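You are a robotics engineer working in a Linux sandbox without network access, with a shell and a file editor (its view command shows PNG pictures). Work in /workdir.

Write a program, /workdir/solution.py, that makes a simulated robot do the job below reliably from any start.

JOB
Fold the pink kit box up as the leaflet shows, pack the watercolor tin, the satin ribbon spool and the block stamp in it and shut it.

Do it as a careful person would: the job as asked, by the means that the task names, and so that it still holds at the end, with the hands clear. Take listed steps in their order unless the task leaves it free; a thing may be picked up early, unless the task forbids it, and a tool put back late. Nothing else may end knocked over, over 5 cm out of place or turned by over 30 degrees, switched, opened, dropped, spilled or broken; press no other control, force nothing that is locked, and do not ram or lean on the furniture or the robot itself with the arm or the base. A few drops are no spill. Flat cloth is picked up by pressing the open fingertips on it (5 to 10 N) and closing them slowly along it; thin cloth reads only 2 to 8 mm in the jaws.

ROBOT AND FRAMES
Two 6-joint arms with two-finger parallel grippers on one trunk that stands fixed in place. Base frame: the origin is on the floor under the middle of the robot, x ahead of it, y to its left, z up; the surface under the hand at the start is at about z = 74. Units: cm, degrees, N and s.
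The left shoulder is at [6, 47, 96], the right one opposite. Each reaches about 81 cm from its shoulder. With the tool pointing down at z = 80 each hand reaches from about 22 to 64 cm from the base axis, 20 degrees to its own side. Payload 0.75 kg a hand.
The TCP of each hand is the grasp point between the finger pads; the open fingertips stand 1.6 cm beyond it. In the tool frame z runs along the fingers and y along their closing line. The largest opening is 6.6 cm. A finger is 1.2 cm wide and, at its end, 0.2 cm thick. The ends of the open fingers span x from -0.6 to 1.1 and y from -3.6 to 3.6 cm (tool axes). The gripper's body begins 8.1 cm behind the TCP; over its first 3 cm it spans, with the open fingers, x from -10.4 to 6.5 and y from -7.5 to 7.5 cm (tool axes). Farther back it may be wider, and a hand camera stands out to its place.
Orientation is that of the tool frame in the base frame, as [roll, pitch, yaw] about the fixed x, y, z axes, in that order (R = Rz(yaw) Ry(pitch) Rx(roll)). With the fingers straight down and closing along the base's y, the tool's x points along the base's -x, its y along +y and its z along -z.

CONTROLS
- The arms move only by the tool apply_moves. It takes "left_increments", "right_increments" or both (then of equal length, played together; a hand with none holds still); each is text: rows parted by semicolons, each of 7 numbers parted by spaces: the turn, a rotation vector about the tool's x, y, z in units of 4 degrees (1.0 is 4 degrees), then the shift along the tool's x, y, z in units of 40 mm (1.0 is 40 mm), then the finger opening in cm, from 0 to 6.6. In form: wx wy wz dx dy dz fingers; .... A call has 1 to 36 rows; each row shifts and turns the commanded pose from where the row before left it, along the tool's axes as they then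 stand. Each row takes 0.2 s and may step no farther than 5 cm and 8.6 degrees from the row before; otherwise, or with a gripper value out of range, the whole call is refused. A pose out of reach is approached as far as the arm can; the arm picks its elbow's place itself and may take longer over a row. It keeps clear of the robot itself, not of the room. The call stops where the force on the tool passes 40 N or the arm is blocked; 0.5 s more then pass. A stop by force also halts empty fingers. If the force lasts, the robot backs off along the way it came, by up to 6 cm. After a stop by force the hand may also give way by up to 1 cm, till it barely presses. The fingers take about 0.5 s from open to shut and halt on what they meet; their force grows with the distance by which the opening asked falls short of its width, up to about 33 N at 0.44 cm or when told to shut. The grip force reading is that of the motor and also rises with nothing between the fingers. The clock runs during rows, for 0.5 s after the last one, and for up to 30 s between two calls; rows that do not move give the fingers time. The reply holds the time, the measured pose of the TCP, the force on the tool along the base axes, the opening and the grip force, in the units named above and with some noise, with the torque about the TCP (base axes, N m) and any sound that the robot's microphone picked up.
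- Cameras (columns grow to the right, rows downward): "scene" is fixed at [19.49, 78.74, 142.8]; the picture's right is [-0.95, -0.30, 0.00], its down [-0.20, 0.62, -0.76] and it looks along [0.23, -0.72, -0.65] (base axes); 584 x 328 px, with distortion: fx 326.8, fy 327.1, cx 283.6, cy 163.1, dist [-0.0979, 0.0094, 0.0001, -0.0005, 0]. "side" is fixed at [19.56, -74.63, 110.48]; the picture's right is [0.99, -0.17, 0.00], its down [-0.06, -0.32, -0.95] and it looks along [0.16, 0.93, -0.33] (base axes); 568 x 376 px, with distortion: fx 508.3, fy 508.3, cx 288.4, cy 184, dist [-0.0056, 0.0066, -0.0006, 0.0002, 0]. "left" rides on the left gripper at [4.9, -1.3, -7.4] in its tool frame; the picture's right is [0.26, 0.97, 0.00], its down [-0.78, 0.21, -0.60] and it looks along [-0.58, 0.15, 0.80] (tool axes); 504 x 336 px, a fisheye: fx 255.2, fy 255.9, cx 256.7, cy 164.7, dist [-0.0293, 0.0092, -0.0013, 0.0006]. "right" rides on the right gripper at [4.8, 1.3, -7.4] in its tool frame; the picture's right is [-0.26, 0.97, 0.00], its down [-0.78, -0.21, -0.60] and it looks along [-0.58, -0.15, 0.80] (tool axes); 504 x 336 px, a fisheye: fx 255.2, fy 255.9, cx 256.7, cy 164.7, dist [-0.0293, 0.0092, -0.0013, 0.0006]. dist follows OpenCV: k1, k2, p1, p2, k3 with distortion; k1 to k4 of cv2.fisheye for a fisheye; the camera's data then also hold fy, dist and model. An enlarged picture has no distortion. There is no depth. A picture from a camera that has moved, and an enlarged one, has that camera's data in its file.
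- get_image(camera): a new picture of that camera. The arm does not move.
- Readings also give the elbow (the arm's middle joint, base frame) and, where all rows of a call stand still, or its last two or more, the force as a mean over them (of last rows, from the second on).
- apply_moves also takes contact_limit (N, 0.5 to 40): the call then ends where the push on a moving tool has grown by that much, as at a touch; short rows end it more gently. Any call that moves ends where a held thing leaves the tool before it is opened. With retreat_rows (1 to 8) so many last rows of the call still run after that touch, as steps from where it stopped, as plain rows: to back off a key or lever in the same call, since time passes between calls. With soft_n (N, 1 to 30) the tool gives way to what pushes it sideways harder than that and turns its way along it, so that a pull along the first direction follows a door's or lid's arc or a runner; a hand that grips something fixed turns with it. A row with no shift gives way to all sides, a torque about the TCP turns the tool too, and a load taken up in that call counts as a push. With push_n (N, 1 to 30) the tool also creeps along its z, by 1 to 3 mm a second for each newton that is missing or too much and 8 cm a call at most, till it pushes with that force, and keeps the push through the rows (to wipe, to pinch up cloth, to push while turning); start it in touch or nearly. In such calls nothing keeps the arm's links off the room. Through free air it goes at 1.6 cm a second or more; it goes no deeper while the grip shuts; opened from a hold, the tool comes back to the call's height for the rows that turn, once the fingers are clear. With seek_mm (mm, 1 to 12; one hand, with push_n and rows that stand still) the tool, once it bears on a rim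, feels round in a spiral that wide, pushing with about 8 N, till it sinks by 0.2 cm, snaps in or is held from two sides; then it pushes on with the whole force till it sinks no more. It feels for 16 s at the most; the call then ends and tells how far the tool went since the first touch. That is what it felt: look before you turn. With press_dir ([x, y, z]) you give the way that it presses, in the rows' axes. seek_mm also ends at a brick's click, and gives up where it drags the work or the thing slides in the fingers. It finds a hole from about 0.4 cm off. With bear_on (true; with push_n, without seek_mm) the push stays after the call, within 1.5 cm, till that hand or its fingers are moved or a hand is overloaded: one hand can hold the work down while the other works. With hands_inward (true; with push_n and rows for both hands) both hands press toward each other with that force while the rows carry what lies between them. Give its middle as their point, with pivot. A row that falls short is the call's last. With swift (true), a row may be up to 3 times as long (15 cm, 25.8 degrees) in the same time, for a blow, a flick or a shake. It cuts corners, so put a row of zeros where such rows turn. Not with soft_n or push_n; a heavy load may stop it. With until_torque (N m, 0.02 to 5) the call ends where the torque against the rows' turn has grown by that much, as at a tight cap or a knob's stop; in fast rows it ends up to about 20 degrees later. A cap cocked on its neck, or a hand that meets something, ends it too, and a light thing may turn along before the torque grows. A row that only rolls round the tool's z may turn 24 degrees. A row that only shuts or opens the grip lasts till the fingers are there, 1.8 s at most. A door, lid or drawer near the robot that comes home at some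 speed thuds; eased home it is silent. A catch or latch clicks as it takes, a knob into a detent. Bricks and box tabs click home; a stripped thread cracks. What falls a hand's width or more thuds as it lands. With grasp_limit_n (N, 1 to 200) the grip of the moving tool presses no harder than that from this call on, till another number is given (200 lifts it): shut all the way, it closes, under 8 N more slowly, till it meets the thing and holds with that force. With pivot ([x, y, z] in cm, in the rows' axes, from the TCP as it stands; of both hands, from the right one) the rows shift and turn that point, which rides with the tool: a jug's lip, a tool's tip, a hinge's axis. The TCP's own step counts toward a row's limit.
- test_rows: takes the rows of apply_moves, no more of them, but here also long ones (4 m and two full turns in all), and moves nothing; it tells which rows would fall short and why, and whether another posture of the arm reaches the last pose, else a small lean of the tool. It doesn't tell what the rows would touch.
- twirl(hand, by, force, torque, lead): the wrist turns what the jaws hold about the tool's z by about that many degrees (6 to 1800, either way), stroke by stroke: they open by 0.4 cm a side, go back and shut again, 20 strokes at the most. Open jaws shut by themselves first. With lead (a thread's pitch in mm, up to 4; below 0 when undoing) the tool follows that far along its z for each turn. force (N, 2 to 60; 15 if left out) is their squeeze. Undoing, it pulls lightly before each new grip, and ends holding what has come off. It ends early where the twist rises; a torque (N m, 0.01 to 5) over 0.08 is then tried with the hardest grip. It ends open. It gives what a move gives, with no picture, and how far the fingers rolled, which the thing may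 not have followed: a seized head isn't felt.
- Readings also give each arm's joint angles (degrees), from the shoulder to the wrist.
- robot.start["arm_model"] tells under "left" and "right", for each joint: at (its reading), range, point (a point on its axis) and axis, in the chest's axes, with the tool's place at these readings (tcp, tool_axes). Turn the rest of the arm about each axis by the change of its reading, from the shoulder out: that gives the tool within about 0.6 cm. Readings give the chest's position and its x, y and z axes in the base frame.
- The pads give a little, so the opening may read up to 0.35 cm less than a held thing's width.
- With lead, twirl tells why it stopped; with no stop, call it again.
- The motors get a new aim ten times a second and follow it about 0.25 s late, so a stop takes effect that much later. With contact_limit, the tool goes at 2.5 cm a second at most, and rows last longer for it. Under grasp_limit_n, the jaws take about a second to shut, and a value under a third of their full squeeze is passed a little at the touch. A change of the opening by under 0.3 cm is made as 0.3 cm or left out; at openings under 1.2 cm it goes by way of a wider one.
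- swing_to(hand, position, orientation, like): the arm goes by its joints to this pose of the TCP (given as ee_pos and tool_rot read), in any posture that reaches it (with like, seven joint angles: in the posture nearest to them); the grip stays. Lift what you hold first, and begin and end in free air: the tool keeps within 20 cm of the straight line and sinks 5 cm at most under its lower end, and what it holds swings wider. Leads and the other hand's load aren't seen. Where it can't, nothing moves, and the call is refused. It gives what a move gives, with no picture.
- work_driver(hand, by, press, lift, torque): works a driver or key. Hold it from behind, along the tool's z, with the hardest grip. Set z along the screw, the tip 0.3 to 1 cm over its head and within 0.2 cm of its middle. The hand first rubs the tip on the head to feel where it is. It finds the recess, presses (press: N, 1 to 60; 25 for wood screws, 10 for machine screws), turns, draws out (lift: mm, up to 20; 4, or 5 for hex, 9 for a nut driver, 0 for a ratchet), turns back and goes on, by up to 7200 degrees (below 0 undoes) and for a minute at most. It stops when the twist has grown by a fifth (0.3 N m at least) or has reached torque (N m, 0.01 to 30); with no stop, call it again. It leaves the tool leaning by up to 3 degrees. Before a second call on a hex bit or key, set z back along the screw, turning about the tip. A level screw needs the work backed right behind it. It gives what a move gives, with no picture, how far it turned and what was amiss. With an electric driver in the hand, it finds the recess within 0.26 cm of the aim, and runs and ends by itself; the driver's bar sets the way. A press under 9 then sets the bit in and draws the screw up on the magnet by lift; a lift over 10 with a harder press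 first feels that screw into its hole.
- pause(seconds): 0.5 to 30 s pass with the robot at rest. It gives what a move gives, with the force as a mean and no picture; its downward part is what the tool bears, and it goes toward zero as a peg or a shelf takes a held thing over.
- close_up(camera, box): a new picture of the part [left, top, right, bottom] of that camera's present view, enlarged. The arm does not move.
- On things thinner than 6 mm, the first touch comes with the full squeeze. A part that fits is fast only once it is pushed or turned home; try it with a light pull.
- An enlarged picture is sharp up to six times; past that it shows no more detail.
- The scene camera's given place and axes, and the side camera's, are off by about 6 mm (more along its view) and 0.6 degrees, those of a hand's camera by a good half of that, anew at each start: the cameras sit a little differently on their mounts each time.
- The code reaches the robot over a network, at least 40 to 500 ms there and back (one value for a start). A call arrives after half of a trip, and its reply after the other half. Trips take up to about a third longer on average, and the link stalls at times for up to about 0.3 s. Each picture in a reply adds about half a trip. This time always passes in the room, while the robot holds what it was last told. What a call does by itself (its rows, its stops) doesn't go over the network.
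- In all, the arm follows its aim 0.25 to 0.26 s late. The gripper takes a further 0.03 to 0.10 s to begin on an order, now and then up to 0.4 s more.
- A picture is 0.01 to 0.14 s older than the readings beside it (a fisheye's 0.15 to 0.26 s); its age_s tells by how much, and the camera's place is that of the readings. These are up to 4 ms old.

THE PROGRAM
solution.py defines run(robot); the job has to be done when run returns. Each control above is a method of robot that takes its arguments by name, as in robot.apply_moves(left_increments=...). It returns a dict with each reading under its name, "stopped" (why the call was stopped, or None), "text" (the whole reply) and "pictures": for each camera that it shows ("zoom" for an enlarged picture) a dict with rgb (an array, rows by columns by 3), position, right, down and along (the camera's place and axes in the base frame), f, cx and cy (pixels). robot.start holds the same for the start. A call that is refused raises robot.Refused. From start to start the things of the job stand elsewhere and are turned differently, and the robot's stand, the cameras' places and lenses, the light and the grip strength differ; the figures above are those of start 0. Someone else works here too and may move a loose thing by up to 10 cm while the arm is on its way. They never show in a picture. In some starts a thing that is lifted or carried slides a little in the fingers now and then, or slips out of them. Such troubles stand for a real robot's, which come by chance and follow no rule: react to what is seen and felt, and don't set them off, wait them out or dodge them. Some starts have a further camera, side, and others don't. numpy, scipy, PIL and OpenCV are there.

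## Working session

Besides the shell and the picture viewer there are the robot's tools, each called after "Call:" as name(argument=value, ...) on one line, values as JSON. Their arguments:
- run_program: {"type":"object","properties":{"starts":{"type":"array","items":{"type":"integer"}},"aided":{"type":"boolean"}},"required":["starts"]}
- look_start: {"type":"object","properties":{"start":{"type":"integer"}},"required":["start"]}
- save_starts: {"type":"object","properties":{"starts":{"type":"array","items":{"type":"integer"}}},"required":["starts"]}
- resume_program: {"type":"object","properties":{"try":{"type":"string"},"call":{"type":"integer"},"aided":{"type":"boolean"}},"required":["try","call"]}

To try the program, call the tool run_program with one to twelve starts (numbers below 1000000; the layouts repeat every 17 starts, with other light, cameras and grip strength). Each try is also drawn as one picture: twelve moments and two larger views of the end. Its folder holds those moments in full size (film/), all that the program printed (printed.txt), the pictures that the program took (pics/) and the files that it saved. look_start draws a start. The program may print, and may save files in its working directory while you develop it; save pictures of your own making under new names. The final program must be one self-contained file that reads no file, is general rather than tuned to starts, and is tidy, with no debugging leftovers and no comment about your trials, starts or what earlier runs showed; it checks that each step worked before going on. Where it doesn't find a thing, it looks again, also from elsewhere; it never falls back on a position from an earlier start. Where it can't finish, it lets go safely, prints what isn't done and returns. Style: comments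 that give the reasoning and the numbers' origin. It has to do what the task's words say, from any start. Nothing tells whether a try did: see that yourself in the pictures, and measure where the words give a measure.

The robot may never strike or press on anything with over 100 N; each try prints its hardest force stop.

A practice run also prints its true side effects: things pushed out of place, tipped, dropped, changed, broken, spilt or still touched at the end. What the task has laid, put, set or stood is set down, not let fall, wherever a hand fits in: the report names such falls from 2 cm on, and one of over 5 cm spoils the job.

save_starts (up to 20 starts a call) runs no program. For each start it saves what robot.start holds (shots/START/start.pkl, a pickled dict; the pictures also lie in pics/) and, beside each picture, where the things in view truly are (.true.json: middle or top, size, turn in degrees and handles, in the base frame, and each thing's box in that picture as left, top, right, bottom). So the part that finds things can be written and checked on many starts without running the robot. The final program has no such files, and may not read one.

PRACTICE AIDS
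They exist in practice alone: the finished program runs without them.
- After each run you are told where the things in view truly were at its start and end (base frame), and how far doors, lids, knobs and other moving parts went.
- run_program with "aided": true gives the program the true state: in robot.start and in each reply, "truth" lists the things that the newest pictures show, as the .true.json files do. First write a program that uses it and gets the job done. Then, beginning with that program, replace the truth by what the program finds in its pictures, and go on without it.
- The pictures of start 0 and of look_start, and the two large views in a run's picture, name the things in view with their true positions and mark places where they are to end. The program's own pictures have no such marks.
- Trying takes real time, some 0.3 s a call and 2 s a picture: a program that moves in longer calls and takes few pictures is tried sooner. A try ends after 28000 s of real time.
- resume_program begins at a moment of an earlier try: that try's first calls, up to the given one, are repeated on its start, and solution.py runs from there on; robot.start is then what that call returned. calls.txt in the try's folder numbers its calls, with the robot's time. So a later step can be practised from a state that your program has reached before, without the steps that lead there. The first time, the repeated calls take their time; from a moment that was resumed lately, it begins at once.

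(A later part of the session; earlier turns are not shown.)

```bash
cd /workdir && cat src/d_track.py src/d_x_things.py
```

```text
# ---------------------------------------------------------------- finding the box in pictures

TABLE_Z = 74.0


def sample(image, px):
    return map_coordinates(image, [px[..., 1], px[..., 0]], order=int(image.dtype != bool), mode="nearest")


def peak(values, offsets):
    """For each row the offset and height of its highest inner value, refined by a parabola."""
    k, i = values[:, 1:-1].argmax(1) + 1, np.arange(len(values))
    a, b, c = values[i, k - 1], values[i, k], values[i, k + 1]
    fine = np.clip(0.5 * (a - c) / np.minimum(a - 2 * b + c, -1e-6), -1, 1)
    return offsets[k] + fine * (offsets[1] - offsets[0]), b


def image_normals(project, pts, along, outward):
    px = project(pts)
    t, o = project(pts + 0.03 * along) - px, project(pts + 0.03 * outward) - px
    n = np.stack([t[:, 1], -t[:, 0]], 1)
    n /= np.maximum(np.linalg.norm(n, axis=1, keepdims=True), 1e-9)
    return px, n * np.where((n * o).sum(1) < 0, -1, 1)[:, None]


def seat_camera(arm, pic):
    """The camera's error on its mount, from the outline of the open fingers; None if unclear."""
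    pts, along, out = [], [], []
    for s in (-1, 1):
        # The fingers' outline as this camera sees it: outer edge, end edge, inner edge (tool frame).
        for a, b, o, n in (((0.87, 3.71, 1.3), (1.33, 4.62, -0.9), Z, 10), ((0.62, 3.307, 1.6), (0.04, 3.307, 1.6), Z, 6),
                           ((-0.29, 3.35, 1.2), (-1.58, 3.7, -2.4), -Y, 12)):
            a, b = vec(*a) * (1, s, 1), vec(*b) * (1, s, 1)
            pts += list(np.linspace(a, b, n))
            along += [unit(b - a)] * n
            out += [o * (1, s, 1)] * n
    pts, along, out = map(np.array, (pts, along, out))
    grey = cv2.GaussianBlur(pic.rgb.astype(np.float32).mean(2), (0, 0), 0.7)
    seat = inv(arm.read) @ pic.pose
    x = np.zeros(6)
    for reach in (30, 25, 15, 8, 4, 3):
        px, n = image_normals(lambda p: pic.project(p, nudged(seat, x)), pts, along, out)
        s = np.arange(-reach - 1, reach + 1.01, 0.5)
        prof = sample(grey, px[:, None] + n[:, None] * s[:, None])
        d, step = peak(prof[:, 4:] - prof[:, :-4], s[2:-2])
        ok, c = step > 15, max(reach / 2, 1.5)

        def residuals(x):
            e = (((pic.project(pts, nudged(seat, x)) - px) * n).sum(1) - d)[ok] / 0.5
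            return np.r_[np.sign(e) * c * np.sqrt(np.log1p((e / c) ** 2)), x / vec(.35, .35, .35, .3, .3, .3)]
        x = least_squares(residuals, x).x
    good = np.sum(np.abs(residuals(x)[:-6]) < 1)
    return nudged(seat, x) @ inv(seat) if good > 0.75 * len(pts) else None


def ancestors(name):
    return [] if name == "floor" else ancestors(PANELS[name].parent) + [name]


MOVED_BY = np.array([[h in ancestors(n) for h in HINGES] for n in PANELS], float)


class View(Picture):
    """A picture with its camera's name, the arm's posture, and what is pink or robot in it."""

    def __init__(self, data, name, arm=None):
        super().__init__(data)
        self.name = name
        if arm:
            self.read, self.basis = arm.read, arm.offset_basis(arm.q)
        self.classify()

    def classify(self):
        rgb = cv2.GaussianBlur(self.rgb.astype(np.float32), (0, 0), 0.7)
        bright = rgb.max(2)
        level = np.percentile(bright, 85)
        # Magenta against green: near 0 for wood, grey and black, and linear in a blur's mix.
        self.pink = (rgb[..., 0] + rgb[..., 2]) / 2 - rgb[..., 1]
        smooth = cv2.GaussianBlur(rgb, (0, 0), 1.5)
        dark = (bright < 0.3 * level) | ((bright < 0.6 * level) & (np.ptp(smooth, axis=2) < 0.25 * bright))
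        self.robot = cv2.dilate(cv2.morphologyEx(dark.astype(np.uint8), cv2.MORPH_OPEN, np.ones((7, 7))), np.ones((5, 5))) > 0
        wood = (smooth[..., 1] - smooth[..., 2] > 0.13 * bright) & ~self.robot
        tint = self.pink / (bright + 20)
        self.tint = tint - (np.median(tint[wood]) if wood.mean() > 0.02 else -0.03)     # the table's is 0
        self.limit = 0.085

    def plan(self, image, pose, T, lo, hi, step):
        """An image of this view laid on the xy plane of frame T (rows: y), and where that is in sight."""
        gx, gy = np.meshgrid(np.arange(lo[0], hi[0], step), np.arange(lo[1], hi[1], step))
        px = self.project(apply(T, np.stack([gx, gy, 0 * gx], -1)), pose).astype(np.float32)
        return cv2.remap(image, px[..., 0], px[..., 1], cv2.INTER_LINEAR), self.inside(px, 1)


class Edges:
    """The places in a view where, by the model, pink ends: at a cut edge or at a fold's skyline."""

    def __init__(self, view, pose, box, angles, only=None):
        self.view, self.pose, self.box, self.frames = view, pose, box, panel_frames(angles)
        keep = MOVED_BY[EDGE_PANEL, HINGES.index(only)] > 0 if only else EDGE_PANEL >= 0
        panel, face = EDGE_PANEL[keep], EDGE_FACE[keep]
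        R = np.array([(box @ self.frames[n])[:3, :3] for n in PANELS])[panel]
        out, normal = np.einsum("nij,nj->ni", R, EDGE_NORMAL[keep]), R[:, :, 2]
        W = apply(box, place(self.frames, panel, EDGE_POINT[keep]))
        sight = W - pose[:3, 3]
        distance = np.linalg.norm(sight, axis=1)
        sight /= distance[:, None]
        across = np.cross(np.cross(out, normal), sight)
        across /= np.maximum(np.linalg.norm(across, axis=1, keepdims=True), 1e-6)
        # The bare edge of the board isn't pink: where it shows, both its sides are ends of pink.
        bare = (face != 0) & ((out * sight).sum(1) < 0)
        way = np.where(bare[:, None], -face[:, None] * normal, out)
        across *= np.sign((across * way).sum(1))[:, None]
        W += HALF * np.where((face == 0)[:, None], across, face[:, None] * normal)
        px = view.project(W, pose)
        moves = np.stack([view.project(W + 0.02 * a, pose) - px for a in np.eye(3)], 1) / 0.02
        t = np.einsum("nij,ni->nj", moves, np.cross(out, normal))
        n = np.c_[t[:, 1], -t[:, 0]] / np.maximum(np.linalg.norm(t, axis=1, keepdims=True), 1e-9)
        n *= np.sign(np.einsum("nij,ni,nj->n", moves, across, n))[:, None]
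        g = np.einsum("nij,nj->ni", moves, n)       # pixels across the edge for a cm
        width = 2 * HALF * np.abs((g * normal).sum(1)) * bare
        ok = view.inside(px, 4) & ((face * (normal * sight).sum(1) <= 0) | (width > 2))
        i = np.flatnonzero(ok)
        scale = np.linalg.norm(g[i], axis=1)

        def depth(d):
            rays = view.rays(px[i] + n[i] * d[:, None], inv(box) @ pose)
            return first_panel(self.frames, apply(inv(box), pose[:3, 3]), rays)
        inner = depth(-np.maximum(2.5, np.where(face[i] == 0, 0.3, 0.08) * scale))
        outer = depth(np.maximum(2.5, 0.1 * scale))
        ok[i] = np.isfinite(inner) & (inner > distance[i] - 1) & (
            np.isinf(outer) | ((width[i] > 2.5) & (outer > distance[i] - 1)))
        ok &= ~view.robot[tuple(np.clip(px[:, ::-1], 0, (view.h - 1, view.w - 1)).astype(int).T)]
        self.panel, self.W, self.px, self.n, self.g = panel[ok], W[ok], px[ok], n[ok], g[ok]
        self.sd = np.hypot(0.4, 0.03 * np.linalg.norm(self.g, axis=1))

    def find(self, reach):
        """For each place the offset (pixels) of the best end of pink within reach, and if there is one."""
        most = np.ceil(reach.max(initial=3)) + 3
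        s = np.arange(-most, most + 0.01, 0.5)
        q = self.px[:, None] + self.n[:, None] * s[:, None]
        pink, tint, free = (sample(im, q) for im in (self.view.pink, self.view.tint, ~self.view.robot))
        end = (tint[:, :-8] > self.view.limit) & (tint[:, 8:] < 0.7 * tint[:, :-8]) & free[:, 4:-4]
        off = s[4:-4] / reach[:, None]
        drop = pink[:, 2:-6] - pink[:, 6:-2]
        i = np.arange(len(drop))
        k = (drop * end * (np.abs(off) <= 1) * (1 - 0.6 * off ** 2))[:, 1:-1].argmax(1) + 1
        near = np.clip(k[:, None] + np.arange(-2, 3), 0, drop.shape[1] - 1)
        d, height = peak(drop[i[:, None], near], np.arange(-1, 1.1, 0.5))
        return s[4:-4][k] + d, end[i, k] & (np.abs(off[i, k]) <= 1) & (height > 4)

    def count(self):
        return self.find(1 + 4 * self.sd)[1].sum(), len(self.px)

    def match(self, cov):
        """Offsets of the edges found, with their weights and their change with camera, box and folds."""
        def turned(point):
            return np.radians(np.cross(self.W - point, self.g))
        hinges = [(self.box @ self.frames[h], PANELS[h]) for h in HINGES]
        folds = np.array([turned(apply(T, p.hinge)) @ (T[:3, :3] @ p.axis) for T, p in hinges]).T
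        J = np.hstack([-self.g, -turned(self.pose[:3, 3]), self.g, turned(self.box[:3, 3]), folds * MOVED_BY[self.panel]])
        d, found = self.find(np.clip(2.5 * np.sqrt(np.einsum("ij,jk,ik->i", J, cov, J)) + 3 * self.sd + 1, 0, 45))
        share = np.sum(found & (np.abs(d) < 3 * self.sd)) / max(len(d), 12)
        return J[found], d[found], self.sd[found] ** -2, share


def box_frame(b):
    return frame(from_rotvec((b[3], b[4], 0)) @ rot(Z, b[5]), b[:3])


class Tracker:
    """One Kalman filter over the arms' offsets, the fixed cameras' errors, the box and its folds."""

    def __init__(self, arms):
        self.arms = arms
        parts = [("left", Arm.OFFSET_SD), ("right", Arm.OFFSET_SD), ("scene", [0.7] * 3 + [0.5] * 3),
                 ("side", [0.7] * 3 + [0.5] * 3), ("box", [2, 2, 0.03, 0.02, 0.02, 4]), ("folds", [0.1] * len(HINGES))]
        self.at, n = {}, 0
        for name, sd in parts:
            self.at[name] = slice(n, n + len(sd))
            n += len(sd)
        self.x = np.zeros(n)
        self.cov = np.diag(np.concatenate([sd for _, sd in parts]) ** 2)

    @property
    def box(self):
        return box_frame(self.x[self.at["box"]])

    @property
    def angles(self):
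        return dict(zip(HINGES, self.x[self.at["folds"]]))

    def reset(self, i, value, sd):
        self.cov[i, :] = self.cov[:, i] = 0
        self.x[i], self.cov[i, i] = value, sd ** 2

    def expect_fold(self, name, angle, sd):
        self.reset(self.at["folds"].start + HINGES.index(name), angle, sd)

    def loosen_box(self, cm, deg):
        i = self.at["box"].start + np.array([0, 1, 5])
        self.cov[i, i] += vec(cm, cm, deg) ** 2

    def camera(self, view):
        """A view's true pose, how it changes with the state, and what no model explains (sd)."""
        H, at = np.zeros((6, len(self.x))), self.at[view.name]
        if view.name in self.arms:
            tool = nudged(view.read, view.basis @ self.x[at])
            pose = tool @ self.arms[view.name].mount @ inv(view.read) @ view.pose
            H[:, at] = carried(pose[:3, 3] - tool[:3, 3]) @ view.basis
            return pose, H, [0.05] * 3 + [0.12] * 3
        H[:, at] = np.eye(6)
        return nudged(view.pose, self.x[at]), H, [0.01] * 6

    def place_box(self, pose, cm, deg):
        i = self.at["box"].start
        for k, value, sd in ((0, pose[0, 3], cm), (1, pose[1, 3], cm), (5, yaw_of(pose), deg)):
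            self.reset(i + k, value, sd)

    def observe(self, view, rounds=6):
        """Fits the model's edges to a view; returns the share of those in sight that were met."""
        pose0, H, sd = self.camera(view)
        rest = np.eye(len(self.x))[self.at["box"].start:]
        H = np.vstack([H, rest])
        S = H @ self.cov @ H.T + np.diag(np.r_[sd, np.zeros(len(rest))] ** 2)
        z0 = np.r_[np.zeros(6), rest @ self.x]
        z, Si, C = z0.copy(), np.linalg.inv(S), S
        for k in range(rounds):
            wide = S * 0.25 ** k        # the search narrows as the fit settles
            edges = Edges(view, nudged(pose0, z[:6]), box_frame(z[6:12]), dict(zip(HINGES, z[12:])))
            J, d, w, share = edges.match(wide + 0.1 * C)
            scale, step = 1 + 0.15 * np.einsum("ij,jk,ik->i", J, wide, J) * w, np.zeros(len(z))
            for _ in range(4):
                # Cauchy weights; neighbours share their errors, so each counts as a quarter.
                rw = w / (1 + (d - J @ step) ** 2 * w / (2 * scale)) * 0.25
                C = np.linalg.inv(Si + (J.T * rw) @ J)
                step = C @ ((J.T * rw) @ d - Si @ (z - z0))
            z += step
        if share > 0.5:
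            K = self.cov @ H.T @ Si
            self.x += K @ (z - z0)
            self.cov -= K @ (S - C) @ K.T
            for side, arm in self.arms.items():
                arm.offsets = self.x[self.at[side]].copy()
        return share

    def support(self, views, name, angles):
        """For each of these angles of one fold, how many of the edges that it moves are met, and
        how many are in sight."""
        counts = np.zeros((len(angles), 2))
        for view in views:
            pose = self.camera(view)[0]
            for i, angle in enumerate(angles):
                counts[i] += Edges(view, pose, self.box, dict(self.angles, **{name: angle}), name).count()
        return counts.T

    def search(self, view, near=None):
        """Where on the table the box's outline covers most pink and has least around it: pose, score."""
        pose, step, lo = self.camera(view)[0], 0.5, vec(-15, -55)
        plane = frame(p=(0, 0, TABLE_Z + 2 * HALF))
        tint = np.clip((view.tint - view.limit) / view.limit, -1, 1) * ~view.robot
        tint, seen = view.plan(tint.astype(np.float32), pose, plane, lo, (105, 95), step)
        tint, best = tint * seen, (None, 0)
        frames = panel_frames(self.angles)
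        at = self.box[:3, 3] if near else vec(42, 15, TABLE_Z)
        for yaw in yaw_of(self.box) + np.arange(-near, near + 1, 2) if near else np.arange(-180, 180, 4):
            shape = np.zeros((160, 160), np.uint8)
            for n, p in PANELS.items():
                rays = apply(flat_pose(*at, yaw) @ frames[n], np.c_[p.outline, 0 * p.outline[:, 0]]) - pose[:3, 3]
                cast = pose[:3, 3] + rays * (plane[2, 3] - pose[2, 3]) / np.minimum(rays[:, 2:], -1)
                cv2.fillPoly(shape, [np.round(((cast - at)[:, :2] / step + 80) * 8).astype(np.int32)], 1, shift=3)
            template = 2.0 * shape - cv2.dilate(shape, np.ones((13, 13)))
            fit = cv2.matchTemplate(tint, template.astype(np.float32), cv2.TM_CCORR) / np.abs(template).sum()
            _, score, _, corner = cv2.minMaxLoc(fit)
            if score > best[1]:
                best = flat_pose(*lo + (vec(*corner) + 80) * step, TABLE_Z + HALF, yaw), score
        return best


# ---------------------------------------------------------------- finding the things to pack

TIN, SPOOL, STAMP = "watercolor tin", "satin ribbon spool", "block stamp"
SIZE = {TIN: (10.0, 4.5, 1.6), SPOOL: (5.2, 5.2, 1.6), STAMP: (5.5, 3.6, 1.7)}
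# The stamp has the table's colour, so it is known by its lettering: ink from 0 to 9, in cells of 1.5 mm.
LETTERING = (" 22 43 211 25     12            ",
             " 44 2612362351    35   2 1 1 1  ",
             " 442 5355945784   53  564525564 ",
             " 578263635 6754   61 3545655854 ",
             " 77565344628351  173346626735311",
             " 21 31112423 2    442142 22 3311")


def top_print(name, step):
    """The print on a thing's top, less a rim of 2 mm, with step cm to a pixel (rows: its y)."""
    w, h = (2 * int((size / 2 - 0.2) / step) + 1 for size in SIZE[name][:2])
    x, y = np.meshgrid((np.arange(3 * w) - 1.5 * w + 0.5) * step / 3, (np.arange(3 * h) - 1.5 * h + 0.5) * step / 3)
    im = np.empty((*x.shape, 3), np.float32)
    if name == TIN:
        im[:] = 220, 205, 180
        im[(np.abs(x) < 4.05) & (np.abs(y - 1.07) < 0.38)] = 135, 125, 105
        paints = (170, 32, 25), (215, 105, 30), (222, 185, 40), (55, 130, 55), (35, 130, 130), (55, 80, 165)
        for i, paint in enumerate(paints):
            im[np.hypot(x - 1.45 * (i - 2.5), y + 0.9) < 0.6] = paint
    elif name == SPOOL:
        im[:] = 150, 120, 140
        for radius, colour in ((2.6, (115, 65, 145)), (1.72, (225, 215, 200)), (0.9, (180, 170, 160))):
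            im[np.hypot(x, y) < radius] = colour
    else:
        ink = np.array([[float(c) for c in row.replace(" ", "0")] for row in LETTERING])
        im[:] = 200 - 10 * map_coordinates(ink, [2.5 - y / 0.15, 15.5 + x / 0.15], order=1)[..., None]
    return cv2.resize(im, (w, h), interpolation=cv2.INTER_AREA)


def match_print(name, view, pose, centre, radius, yaws, step):
    """The best match of a thing's print within radius of centre, a point on its top: (score, pose)."""
    template = cv2.GaussianBlur(top_print(name, step), (0, 0), 0.8)
    h, w = template.shape[:2]
    half = (int((radius + SIZE[name][0] / 2) / step) + 0.5) * step
    px_size = np.linalg.norm(centre - pose[:3, 3]) / view.f[0]
    layers = np.dstack([cv2.GaussianBlur(view.rgb.astype(np.float32), (0, 0), max(0.5 * step / px_size, 0.3)),
                        np.where(view.robot, np.nan, view.tint)]).astype(np.float32)
    plan, seen = view.plan(layers, pose, frame(p=centre), (step / 2 - half,) * 2, (half, half), step)
    plan = np.dstack([plan[..., :3], np.nan_to_num(plan[..., 3]), seen & np.isfinite(plan[..., 3])]).astype(np.float32)
    mid, best = (len(plan) - 1) / 2, (0, None)
    for yaw in yaws:
        turn = cv2.getRotationMatrix2D((mid, mid), float(yaw), 1)
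        rgb, rest = (cv2.warpAffine(np.ascontiguousarray(part), turn, plan.shape[:2]) for part in np.split(plan, [3], 2))
        fit = cv2.matchTemplate(rgb, template, cv2.TM_CCOEFF_NORMED)
        inner = np.s_[h // 2:-(h // 2), w // 2:-(w // 2)]
        mean, (tint, seen) = cv2.blur(rgb, (w, h))[inner], np.moveaxis(cv2.blur(rest, (w, h))[inner], 2, 0)
        contrast = np.sqrt(np.maximum(cv2.blur(rgb[..., 1] ** 2, (w, h))[inner] - mean[..., 1] ** 2, 0)) / (mean[..., 1] + 1)
        # A match takes no heed of contrast or mean colour, so wood grain and slots are ruled out by these.
        fit *= (seen > 0.9) & (contrast > 0.015)
        if name == STAMP:
            fit *= (contrast < 0.14) & (tint < 0.07) & (mean[..., 1] - mean[..., 2] > 0.08 * mean[..., 0])
        elif name == SPOOL:
            fit *= (contrast > 0.12) & (tint > 0.04)
        _, score, _, corner = cv2.minMaxLoc(fit)
        if score > best[0]:
            shift = rot(Z, yaw) @ vec(corner[0] + w // 2 - mid, corner[1] + h // 2 - mid, 0) * step
            best = score, flat_pose(*centre + shift - SIZE[name][2] * Z, yaw)
    return best


def find_thing(name, view, pose, foot, radius):
    """A thing's score and pose in a view, looked for within radius of foot: coarsely, then finely."""
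    up = SIZE[name][2] * Z
    round_one = name == SPOOL
    score, found = match_print(name, view, pose, foot + up, radius, [0] if round_one else range(0, 360, 10), 0.22)
    if found is None:
        return 0, None
    yaws = [0] if round_one else yaw_of(found) + np.arange(-9, 9.1, 1.5)
    return match_print(name, view, pose, found[:3, 3] + up, 0.6, yaws, 0.07)
```

```bash
cd /workdir && cat src/f_fold.py
```

```text
# ---------------------------------------------------------------- folding

REACH = {"side": 6.23, "wing": 5.43, "flap": 5.45, "inner": 5.98}       # from hinge to free edge
FORK = 6.0
SHOULDER_WAY = {"left": Y, "right": -Y}


def kind(name):
    return name.rstrip("LR")


def set_after(fold):
    """The angle that a crease keeps after it has been held at this one for some seconds."""
    return 0.585 * fold


class Folder(Bot):
    def at(self, point, z, y, finger=0.0):
        """hand(), with the point and the directions in the box frame."""
        return self.track.box @ hand(vec(*point), z, y, finger)

    def along(self, direction):
        return self.track.box[:3, :3] @ direction

    def hinge_of(self, name, shift):
        """A point on a hinge whose parent lies flat, and the way out from it (box frame)."""
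        p = PANELS[name]
        return p.hinge + shift * np.abs(p.axis), np.cross(Z, p.axis)

    def hold(self, arm, spot, lean, force=15.0):
        """Shut fingertips press the board on the table."""
        pose = self.at((*spot, HALF), leaning(lean, SHOULDER_WAY[arm.side]), -self.closing(arm))
        self.play(Path(arm).over(shifted(pose, 2 * Z), 9, gap=0).to(shifted(pose, 0.3 * Z), 4).wait(1))
        self.play(Path(arm).to(pose, 1.5).to(pose, push=-force * Z, rows=3).wait(1), free=False)

    def closing(self, arm):
        """The closing line across the box that has the hand's camera look toward its middle."""
        return X if arm.side == "left" else -X

    def insist(self, arm, pose, way, tries=5):
        """The soft arm falls short against a load: aim on by as much as is missing along way."""
        for _ in range(tries):
            missing = np.dot(apply(pose, TIP) - apply(arm.true(), TIP), way)
            self.note("insist", None, missing)
            if missing < 0.1:
                break
            p = Path(arm)
            p.pose = shifted(p.pose, min(missing, 0.6) * way)
            self.play(p.wait(2), free=False)

    def let_go(self, arm, height=10.0):
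        p = Path(arm).to(arm.wish, rows=2)
        self.play(p.by(max(TABLE_Z + height - apply(p.pose, TIP)[2], 0) * Z))

    def slide(self, goal):
        """A left fingertip presses on the blank and draws it over the table to goal. Its friction
        cannot turn the blank as well, so for a turn the right one pushes the inner wall's edge."""
        start = self.track.box
        turn = wrap(yaw_of(goal) - yaw_of(start))
        s = np.sign(turn) * (abs(turn) > 1.5)
        tips = {self.left: (vec(0, 5, HALF), 7.0, 0 * Y)}
        if s:
            tips[self.right] = (vec(-8.5 * s, -18, -HALF), 3.0, s * X)

        def pose(arm, s, up=0.0, back=0.0):
            point, _, way = tips[arm]
            B = blend(start, goal, s)
            y = self.closing(arm) if arm is self.left else B[:3, :3] @ self.closing(arm)
            return hand(apply(B, point - back * way) + up * Z, leaning(22, SHOULDER_WAY[arm.side]), y)
        self.play(*[Path(a).over(pose(a, 0, 2, 0.8), 9, gap=0).to(pose(a, 0, 0.3, 0.8), 4).wait(1) for a in tips])
        paths = [Path(a).to(pose(a, 0, 0, 0.8), 1.5).to(pose(a, 0, 0, 0.8), push=-tips[a][1] * Z, rows=3) for a in tips]
        for s in np.linspace(0, 1, int(max(gap_between(start, goal)[0], abs(turn) * 0.6)) + 3):
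            for p in paths:
                way = unit(pose(p.arm, s + 0.01)[:3, 3] - pose(p.arm, s)[:3, 3])
                p.to(pose(p.arm, s), 100, push=4 * way - tips[p.arm][1] * Z)
        self.play(*[p.wait(2).to(p.pose, rows=2).by(8 * Z) for p in paths])
        self.moved_to(goal)

    def moved_to(self, goal):
        b = self.track.at["box"].start
        self.track.x[[b, b + 1, b + 5]] = *goal[:2, 3], yaw_of(goal)
        self.track.loosen_box(1.0, 3.0)

    def pinch_up(self, arm, name, shift, lean, y, press=15.0, roll=42.0):
        """Lifts a flat panel: one fingertip stands in the crease, the other grips the free edge,
        and the hand rolls about the crease."""
        hinge, out = self.hinge_of(name, shift)
        s, length = np.sign(np.dot(y, out)), REACH[kind(name)]
        held = length - 0.28

        def pose(angle, gap, up=0.0):
            T = hand(hinge - 0.5 * (OPEN - length - 0.27) * out + HALF * Z, lean, y, -s * gap / 2)
            return shifted(self.track.box @ turn_about(hinge + HALF * Z, PANELS[name].axis, angle - 2.6) @ T, up * Z)
        self.play(Path(arm).over(pose(0, OPEN, 2), 9, gap=OPEN).to(pose(0, OPEN, 0.6), 4).wait(1))
        self.look(arm.side)
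        self.settle(arm, pose(0, OPEN, 0.5), tries=3)
        both = TIP - s * Y
        p = Path(arm).to(pose(0, OPEN), 1.5).to(pose(0, OPEN), push=-press * Z, at=both, rows=3).wait(1)
        p.grip(length - 0.63).to(pose(0, held), push=-press * Z, at=both, rows=3).wait(2)
        for angle in np.linspace(0, roll, 9)[1:]:
            p.to(pose(angle, held), push=-press * Z, at=TIP - s * held / 2 * Y)
        self.play(p.wait(12), free=False)
        gripped = arm.opening > length - 0.55
        self.note("pinch", name, arm.opening)
        self.play(Path(arm).grip(OPEN).to(pose(roll, OPEN), rows=3).wait(1).to(pose(roll, OPEN, 3)).to(pose(0, OPEN, 5)))
        return gripped

    def fold_over(self, arm, name, shift, lean, y, fold, hold=35):
        """The outer finger takes a raised panel by its edge and carries it round to the angle fold."""
        hinge, out = self.hinge_of(name, shift)
        s, length = np.sign(np.dot(y, out)), REACH[kind(name)]
        start = self.track.angles[name]

        def pose(angle, clear=0.0):
            # A wing is far from the holding hand. A finger that slides down it presses the lid on
            # the table and pushes less sideways, so that the box does not turn.
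            bite = np.interp(angle, (60, 140), (0.7, 1.9)) if kind(name) == "wing" else 1.4
            c, n = cis(angle)
            r = length if angle < 90 else length - bite
            height = max(length * n - bite, -0.05) if angle < 90 else r * n - HALF * c
            return self.at(hinge + (r * c + HALF * n + clear) * out + height * Z, lean, y, s * OPEN / 2)
        p = Path(arm).over(pose(start, 0.7), 9, gap=OPEN)
        for angle in np.linspace(start, fold, int((fold - start) / 7) + 2):
            c, n = cis(angle)
            push = -4 * out if angle < 55 else np.interp(angle, (120, 155), (1.5, 5)) * (c * Z - n * out)
            p.to(pose(angle), 5, push=self.along(push), at=TIP + s * OPEN / 2 * Y)
        self.play(p, free=False)
        self.insist(arm, p.pose, self.along(c * Z - n * out))
        self.play(Path(arm).wait(hold), free=False)
        self.note("over", name)
        rest = set_after(fold)
        self.play(Path(arm).through([pose(a) for a in np.linspace(fold, rest - 14, 8)], 8).by(4 * Z))
        self.track.expect_fold(name, rest, 4)

    def fold_ear(self, arm, name, fold=153.0):
        """The outer finger sweeps the ear round, low and with its upright pad, so that the side wall
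        does not tip in. Then it goes outside that wall and backs it while the inner one creases the ear."""
        s, e = (1 if name.endswith("R") else -1), (1 if name.startswith("back") else -1)
        y, lean, height, radius = self.closing(arm), leaning(42 if e > 0 else 33, e * Y), 1.6, 4.3
        tilt = np.tan(np.radians(90 - self.track.angles["side" + name[-1]]))

        def pose(angle, gap, finger, out=0.0):
            c, n = cis(angle)
            out += SIDE_U - radius * n + HALF * c - 0.2 * (finger * c < 0) * finger
            return self.at((s * out, e * (EAR_V + radius * c + HALF * n + 0.42), height), lean, y, finger * s * y[0] * gap / 2)

        def backed(angle, slack=0.0):
            gap = 2 * HALF + radius * cis(angle)[1] + slack
            return dict(pose=pose(angle, gap, -1), gap=gap)
        start = min(self.track.angles[name], 0) - 12
        wide = 6 * max(tilt, 0) - 2.2 * cis(start)[1]       # the leaning finger must pass the ear's end too
        p = Path(arm).over(pose(start, 3 + wide, 1, wide), 9, gap=3 + wide)
        for angle in np.linspace(start, 98, 14):
            p.to(pose(angle, 3, 1), 5, push=self.along(vec(-s * cis(angle)[0], -e * cis(angle)[1], 0)), gap=3)
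        p.to(pose(98, 0.6, 1), gap=0.6, rows=3).wait(2).to(pose(84, 0.6, -1), 3).to(**backed(84, 1.0), rows=6).wait(1)
        arc = [(95, 0.4), (105, 0.1), (115, 0), (125, 0), (135, 0), (145, 0), (fold, 0)]
        for angle, slack in arc:
            p.to(**backed(angle, slack), speed=4, rows=2)
        self.play(p.wait(20), free=False)
        self.note("ear", name, arm.opening)
        p = Path(arm)
        for angle, slack in [(a, 0) for a, _ in arc[-2::-1]] + [(85, 0), (72, 1.2)]:
            p.to(**backed(angle, slack), speed=8)
        self.play(p.by(6.5 * Z))
        self.track.expect_fold(name, set_after(fold), 4)

    def raise_front(self, arm, top=72.0):
        """The lower finger hooks under the inner wall's edge and stands the whole front up."""
        lean, bent = leaning(35, -Y), self.track.angles["inner"]

        def pose(front):
            frames = panel_frames(dict(self.track.angles, front=front, rim=0.3 * front, inner=bent + 0.3 * front))
            tip = apply(frames["inner"], (0, -19.0, -HALF))
            edge = apply(frames["inner"], (0, -20.6, -HALF))
            tip[2] = max(min(tip[2], edge[2] - 2.2), -0.05) if front < 35 else tip[2]
            tip[1] = min(tip[1], edge[1] + 0.7 * (edge[2] - tip[2])) if front < 35 else tip[1]
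            return self.at(tip, lean, Y, -OPEN / 2)
        p = Path(arm).over(shifted(pose(0), self.along(-2.5 * Y)), 9, gap=OPEN)
        self.play(p.through([pose(f) for f in np.linspace(0, top, 15)], 7).wait(20), free=False)
        self.note("raised", "front")
        self.play(Path(arm).through([pose(f) for f in np.linspace(top, 36, 6)], 8).by(self.along(-5.5 * lean)))

    def on(self, name, point, z, x, finger=0.0, **angles):
        """tool() in the frame of a panel, at these fold angles."""
        return self.track.box @ panel_frames(dict(self.track.angles, **angles))[name] @ tool(vec(*point), z, np.cross(z, x), finger)

    def roll_in(self, arm):
        """The far fingertip stands the front up and rolls the inner wall down over the ears.

        Of two creases in a row, the one that bears more moment takes the whole fold. So the finger
        first pushes just past the rim, which folds that, and only then farther out on the inner wall.
        """
        def touch(front, rim, inner, r, lean, gap, clear=0.05):
            T = panel_frames(dict(self.track.angles, front=front, rim=rim, inner=inner))["inner"]
            tip = apply(T, (0, -WALL_V - HEIGHT - ROLL - r, -HALF - clear))
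            return self.at(tip, leaning(lean, -Y), Y, gap / 2), self.along(T[:3, 2])
        a = self.track.angles
        pose, _ = touch(a["front"], a["rim"], a["inner"], 0.9, 62, 2, 1.2)
        p = Path(arm).by(self.along(-2 * Y)).grip(2).to(shifted(pose, self.along(-3 * Y))).to(pose, 4)
        for front in np.linspace(a["front"], 90, 6):
            pose, way = touch(front, 5, a["inner"] + 6, 0.9, 62, 2)
            p.to(pose, 4, push=1.5 * way)
        for rim, inner, r, lean, gap, force in (
                (25, 32, 0.9, 56, 2, 8), (45, 32, 0.9, 50, 2, 8), (65, 32, 0.9, 44, 2, 8), (85, 33, 0.9, 38, 2, 8),
                (92, 35, 1.2, 32, 2.3, 8), (92, 40, 2.2, 18, 3.1, 6), (90, 50, 3.2, 8, 3.3, 3), (90, 58, 4.5, 0, 3.5, 2)):
            pose, way = touch(90, rim, inner, r, lean, gap)
            p.to(pose, 2, push=force * way * vec(0.5, 0.5, 1), gap=gap, rows=3).wait(1)
        self.play(p.to(self.astride(2.9, 1.2), 2, gap=2.9, rows=3), free=False)

    def astride(self, gap, height):
        """The upright hand over the front wall, with the near fingertip on its outer face."""
        return self.at((0, -WALL_V - HALF - 0.05, height), -Z, Y, -gap / 2)

    def seat_tabs(self, arm):
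        """The tabs meet the floor 2 cm short of their slots and must ride up to get on: the fingers
        rise as they shut. Then they draw the wall down, and a press on the rim sends it home."""
        self.heard = ""
        for _ in range(4):
            self.play(Path(arm).to(self.astride(1.0, 1.9), 2, gap=0.8, rows=8).wait(2), free=False)
            upright = arm.opening < 0.95
            self.play(Path(arm).grip(2.0, 2).to(self.astride(1.6, 0.8), 3, rows=2), free=False)
            if upright:
                break
        p = Path(arm).to(self.astride(1.0, 1.2), 2, gap=0.8, rows=4).wait(2)
        p.to(self.astride(1.0, 0.9), 2, push=-12 * Z, rows=4).wait(2).to(self.astride(1.0, 1.2), 2).grip(2.2, 2)
        pose = self.at((0, -7.1, HEIGHT + 0.25), leaning(15, -Y), Y)
        self.play(p.by(7 * Z).to(shifted(pose, 1.5 * Z), gap=0, rows=4).to(shifted(pose, 0.4 * Z), 3).wait(2))
        self.settle(arm)
        self.play(Path(arm).to(shifted(pose, -0.2 * Z), 2, push=-14 * Z, rows=6).wait(3).to(pose, rows=2).by(2 * Z))
        return "click" in self.heard

    def hold_front(self, arm):
        """The hand takes the double wall and bears down on it."""
        pose = self.at((0, -7.3, 3.0), -Z, Y)
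        self.play(Path(arm).over(shifted(pose, 4.5 * Z), 9, gap=3).to(pose, 5).wait(1))
        self.settle(arm)
        self.play(Path(arm).grip(0.5, 4).to(pose, push=-8 * Z, rows=3).wait(1), free=False)

    def carry(self, holder, goal):
        """The holding hand slides the box over the table."""
        move = goal @ inv(self.track.box)
        p = Path(holder).to(holder.wish, rows=2).to(move @ holder.wish, 6, 15).wait(2)
        self.play(p.to(p.pose, push=-8 * Z, rows=3).wait(1), free=False)
        self.moved_to(goal)

    def on_lid(self, back, lid, r, lean, clear=0.0):
        """The shut fingertips on the lid's outer face, r from its hinge."""
        F = panel_frames(dict(self.track.angles, back=back, lid=lid))["lid"]
        T = tool(apply(F, (0, WALL_V + HEIGHT + r, -HALF - clear)), leaning(lean, Y), X)
        return self.track.box @ shifted(T, -0.48 * abs(T[:3, 0] @ F[:3, 2]) * F[:3, 2])

    def raise_back(self, arm, holder, r, top=86.0):
        """The holding hand tips the box onto its front edge, which lifts the lid off the table;
        the other one goes under its far end, r from the hinge, and stands back wall and lid up."""
        def pose(back, out=0.0):
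            return self.on_lid(back, 0.1 * back, r + out, np.interp(back, (10, 50), (50, 62)))
        level = holder.wish
        edge = apply(self.track.box, (0, -WALL_V - HALF, -HALF))
        self.play(Path(arm).over(pose(7, 8), 12, gap=0))
        self.play(Path(holder).to(turn_about(edge, self.along(X), 12) @ level, rows=6), free=False)
        self.play(Path(arm).to(pose(7), 8).to(pose(14), 8), free=False)
        self.note("hooked", "back")
        self.play(Path(holder).to(level, rows=6).to(level, push=-8 * Z, rows=2), free=False)
        self.play(Path(arm).through([pose(f) for f in np.linspace(14, top, 16)], 10).wait(35), free=False)
        self.note("raised", "back")
        self.play(Path(arm).through([pose(f) for f in np.linspace(top, 25, 10)], 10).to(pose(25, 6)))
        self.track.expect_fold("back", 36, 5)

    def fork(self, back, lid, r, clear=0.0, behind=0.0):
        """The upper fingertip on the lid, r from its hinge, and the lower one behind the back wall."""
        F = panel_frames(dict(self.track.angles, back=back, lid=lid))["lid"]
        tip = apply(F, (0, WALL_V + HEIGHT + r, -HALF - clear))
        lean = min(np.degrees(np.arccos(np.clip((WALL_V + HALF + behind - tip[1]) / FORK, 0, 1))), 62)
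        return self.at(tip, leaning(lean, Y), Y, -FORK / 2)

    def shut_lid(self, arm, helper):
        """One hand brings the lid over and backs the box; the other steadies it by the rim and then
        tucks the flap in, whose edge swings 1 cm wide of the front wall unless bent past 101 degrees."""
        def front(v, height):
            return self.at((0, v, height), leaning(57, -Y), Y)

        def on_flap(lid, flap, r, clear=0.0):
            F = panel_frames(dict(self.track.angles, back=90, lid=lid, flap=flap))["flap"]
            return front(*apply(F, (0, WALL_V + HEIGHT + LID_LEN + r, -HALF - clear))[1:])

        def closing(lid, behind=0.0):
            return self.fork(90, lid, np.interp(lid, (58, 90), (5.3, 5.7)), -0.15, behind)
        back, bent = self.track.angles["back"], self.track.angles["flap"]
        rim = front(-7.1, HEIGHT + 0.3)
        self.play(Path(arm).over(self.fork(back - 8, 0, 21), 21, gap=FORK).to(self.fork(back - 8, 0, 12.8), 8),
                  Path(helper).over(shifted(rim, Z), 10, gap=0).wait(1))
        self.play(Path(helper).to(rim, 2).to(rim, push=-7 * Z, rows=3), free=False)
        p = Path(arm).through([self.fork(a, 0, np.interp(a, (62, 90), (12.8, 5.3))) for a in np.linspace(back, 90, 14)], 8)
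        self.play(p.through([closing(a, 0.3) for a in np.linspace(0, 60, 13)], 4).wait(15), free=False)
        self.note("lid", "lid")
        p = Path(helper).to(rim, rows=2).to(front(-12.5, 8)).to(front(-12.5, 16)).to(on_flap(56, bent, 3.6, 1.5))
        self.play(p, Path(arm).wait(6).to(closing(60), rows=3), free=False)
        self.note("ready", "lid")
        self.play(Path(helper).through([on_flap(59, a, 3.6) for a in np.linspace(bent, 112, 9)], 4), free=False)
        self.note("tuck", "lid")
        p, q = Path(arm), Path(helper)
        for a in np.linspace(60, 78, 10):
            p.to(closing(a), 100, 100, rows=2)
            q.to(on_flap(a - 1, 112, np.interp(a, (71, 78), (3.6, 2.1))), 100, 100, rows=2)
        self.play(p, q, free=False)
        self.note("tuck", "lid")
        self.play(Path(helper).to(front(-11, 10), 6).to(front(-18, 16)))
        self.note("tuck", "lid")
        self.play(Path(arm).through([closing(a) for a in np.linspace(78, 92, 6)], 3).wait(35), free=False)
        self.note("home", "lid")
        self.play(Path(arm).by(self.along(vec(0, 0.5, 1)), 1).by(8 * Z))

    def bend_wing(self, arm, name, fold=112.0):
        """The fingers take a wing by its faces from the lid's far end and turn it about its crease."""
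        s, (c, n) = (1 if name.endswith("R") else -1), cis(15)
        z = -vec(s * n, c, 0)

        def pose(angle, out=0.0):
            return self.on(name, vec(s * 11.8, 24.0, 0) - out * z, z, vec(s * c, -n, 0), **{name: angle})
        start, rest = self.track.angles[name] + 14, 0.53 * fold      # a flat grip is at the wrist's end
        up = 9 * self.on("lid", (0, 0, 0), Z, X)[:3, 2]
        p = Path(arm).by(up).to(shifted(pose(start, 5), up), gap=5).to(pose(start, 5)).to(pose(start), 6).wait(1)
        self.play(p.grip(0, 5).through([pose(a) for a in np.linspace(start, fold, 12)], 8).wait(10), free=False)
        self.note("bent", name, arm.opening)
        self.play(Path(arm).through([pose(a) for a in np.linspace(fold, rest, 6)], 8).grip(3, 3).to(pose(rest, 5), 8))
        self.track.expect_fold(name, rest, 5)

    def bend_flap(self, arm, fold=100.0):
        """The fingers shut on the flap and turn it about its crease while the lid goes down onto
        the table, which is to back it for the wings' hard creasing."""
        def pose(back, angle, out=0.0):
            return self.on("flap", (0, 31.6 + out, 0), -Y, -X, back=back, lid=0, flap=angle)
        back = self.track.angles["back"]
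        p = Path(arm)
        p.to(p.pose @ frame(p=-5 * Z)).to(pose(back, 0, 5), gap=OPEN).to(pose(back, 0), 6).wait(1).grip(0, 6)
        self.play(p.through([pose(max(back * (1 - a / 78), 0.3), a) for a in np.linspace(0, fold, 16)], 8).wait(30), free=False)
        self.note("bent", "flap", arm.opening)
        rest = set_after(fold)
        p = Path(arm).through([pose(0.3, a) for a in np.linspace(fold, rest, 6)], 8)
        self.play(p.grip(3, 3).to(pose(0.3, rest, out=7), 8))
        for name, angle in (("back", 2), ("lid", 0), ("flap", rest)):
            self.track.expect_fold(name, angle, 5)

    def note(self, *words):
        pass
```

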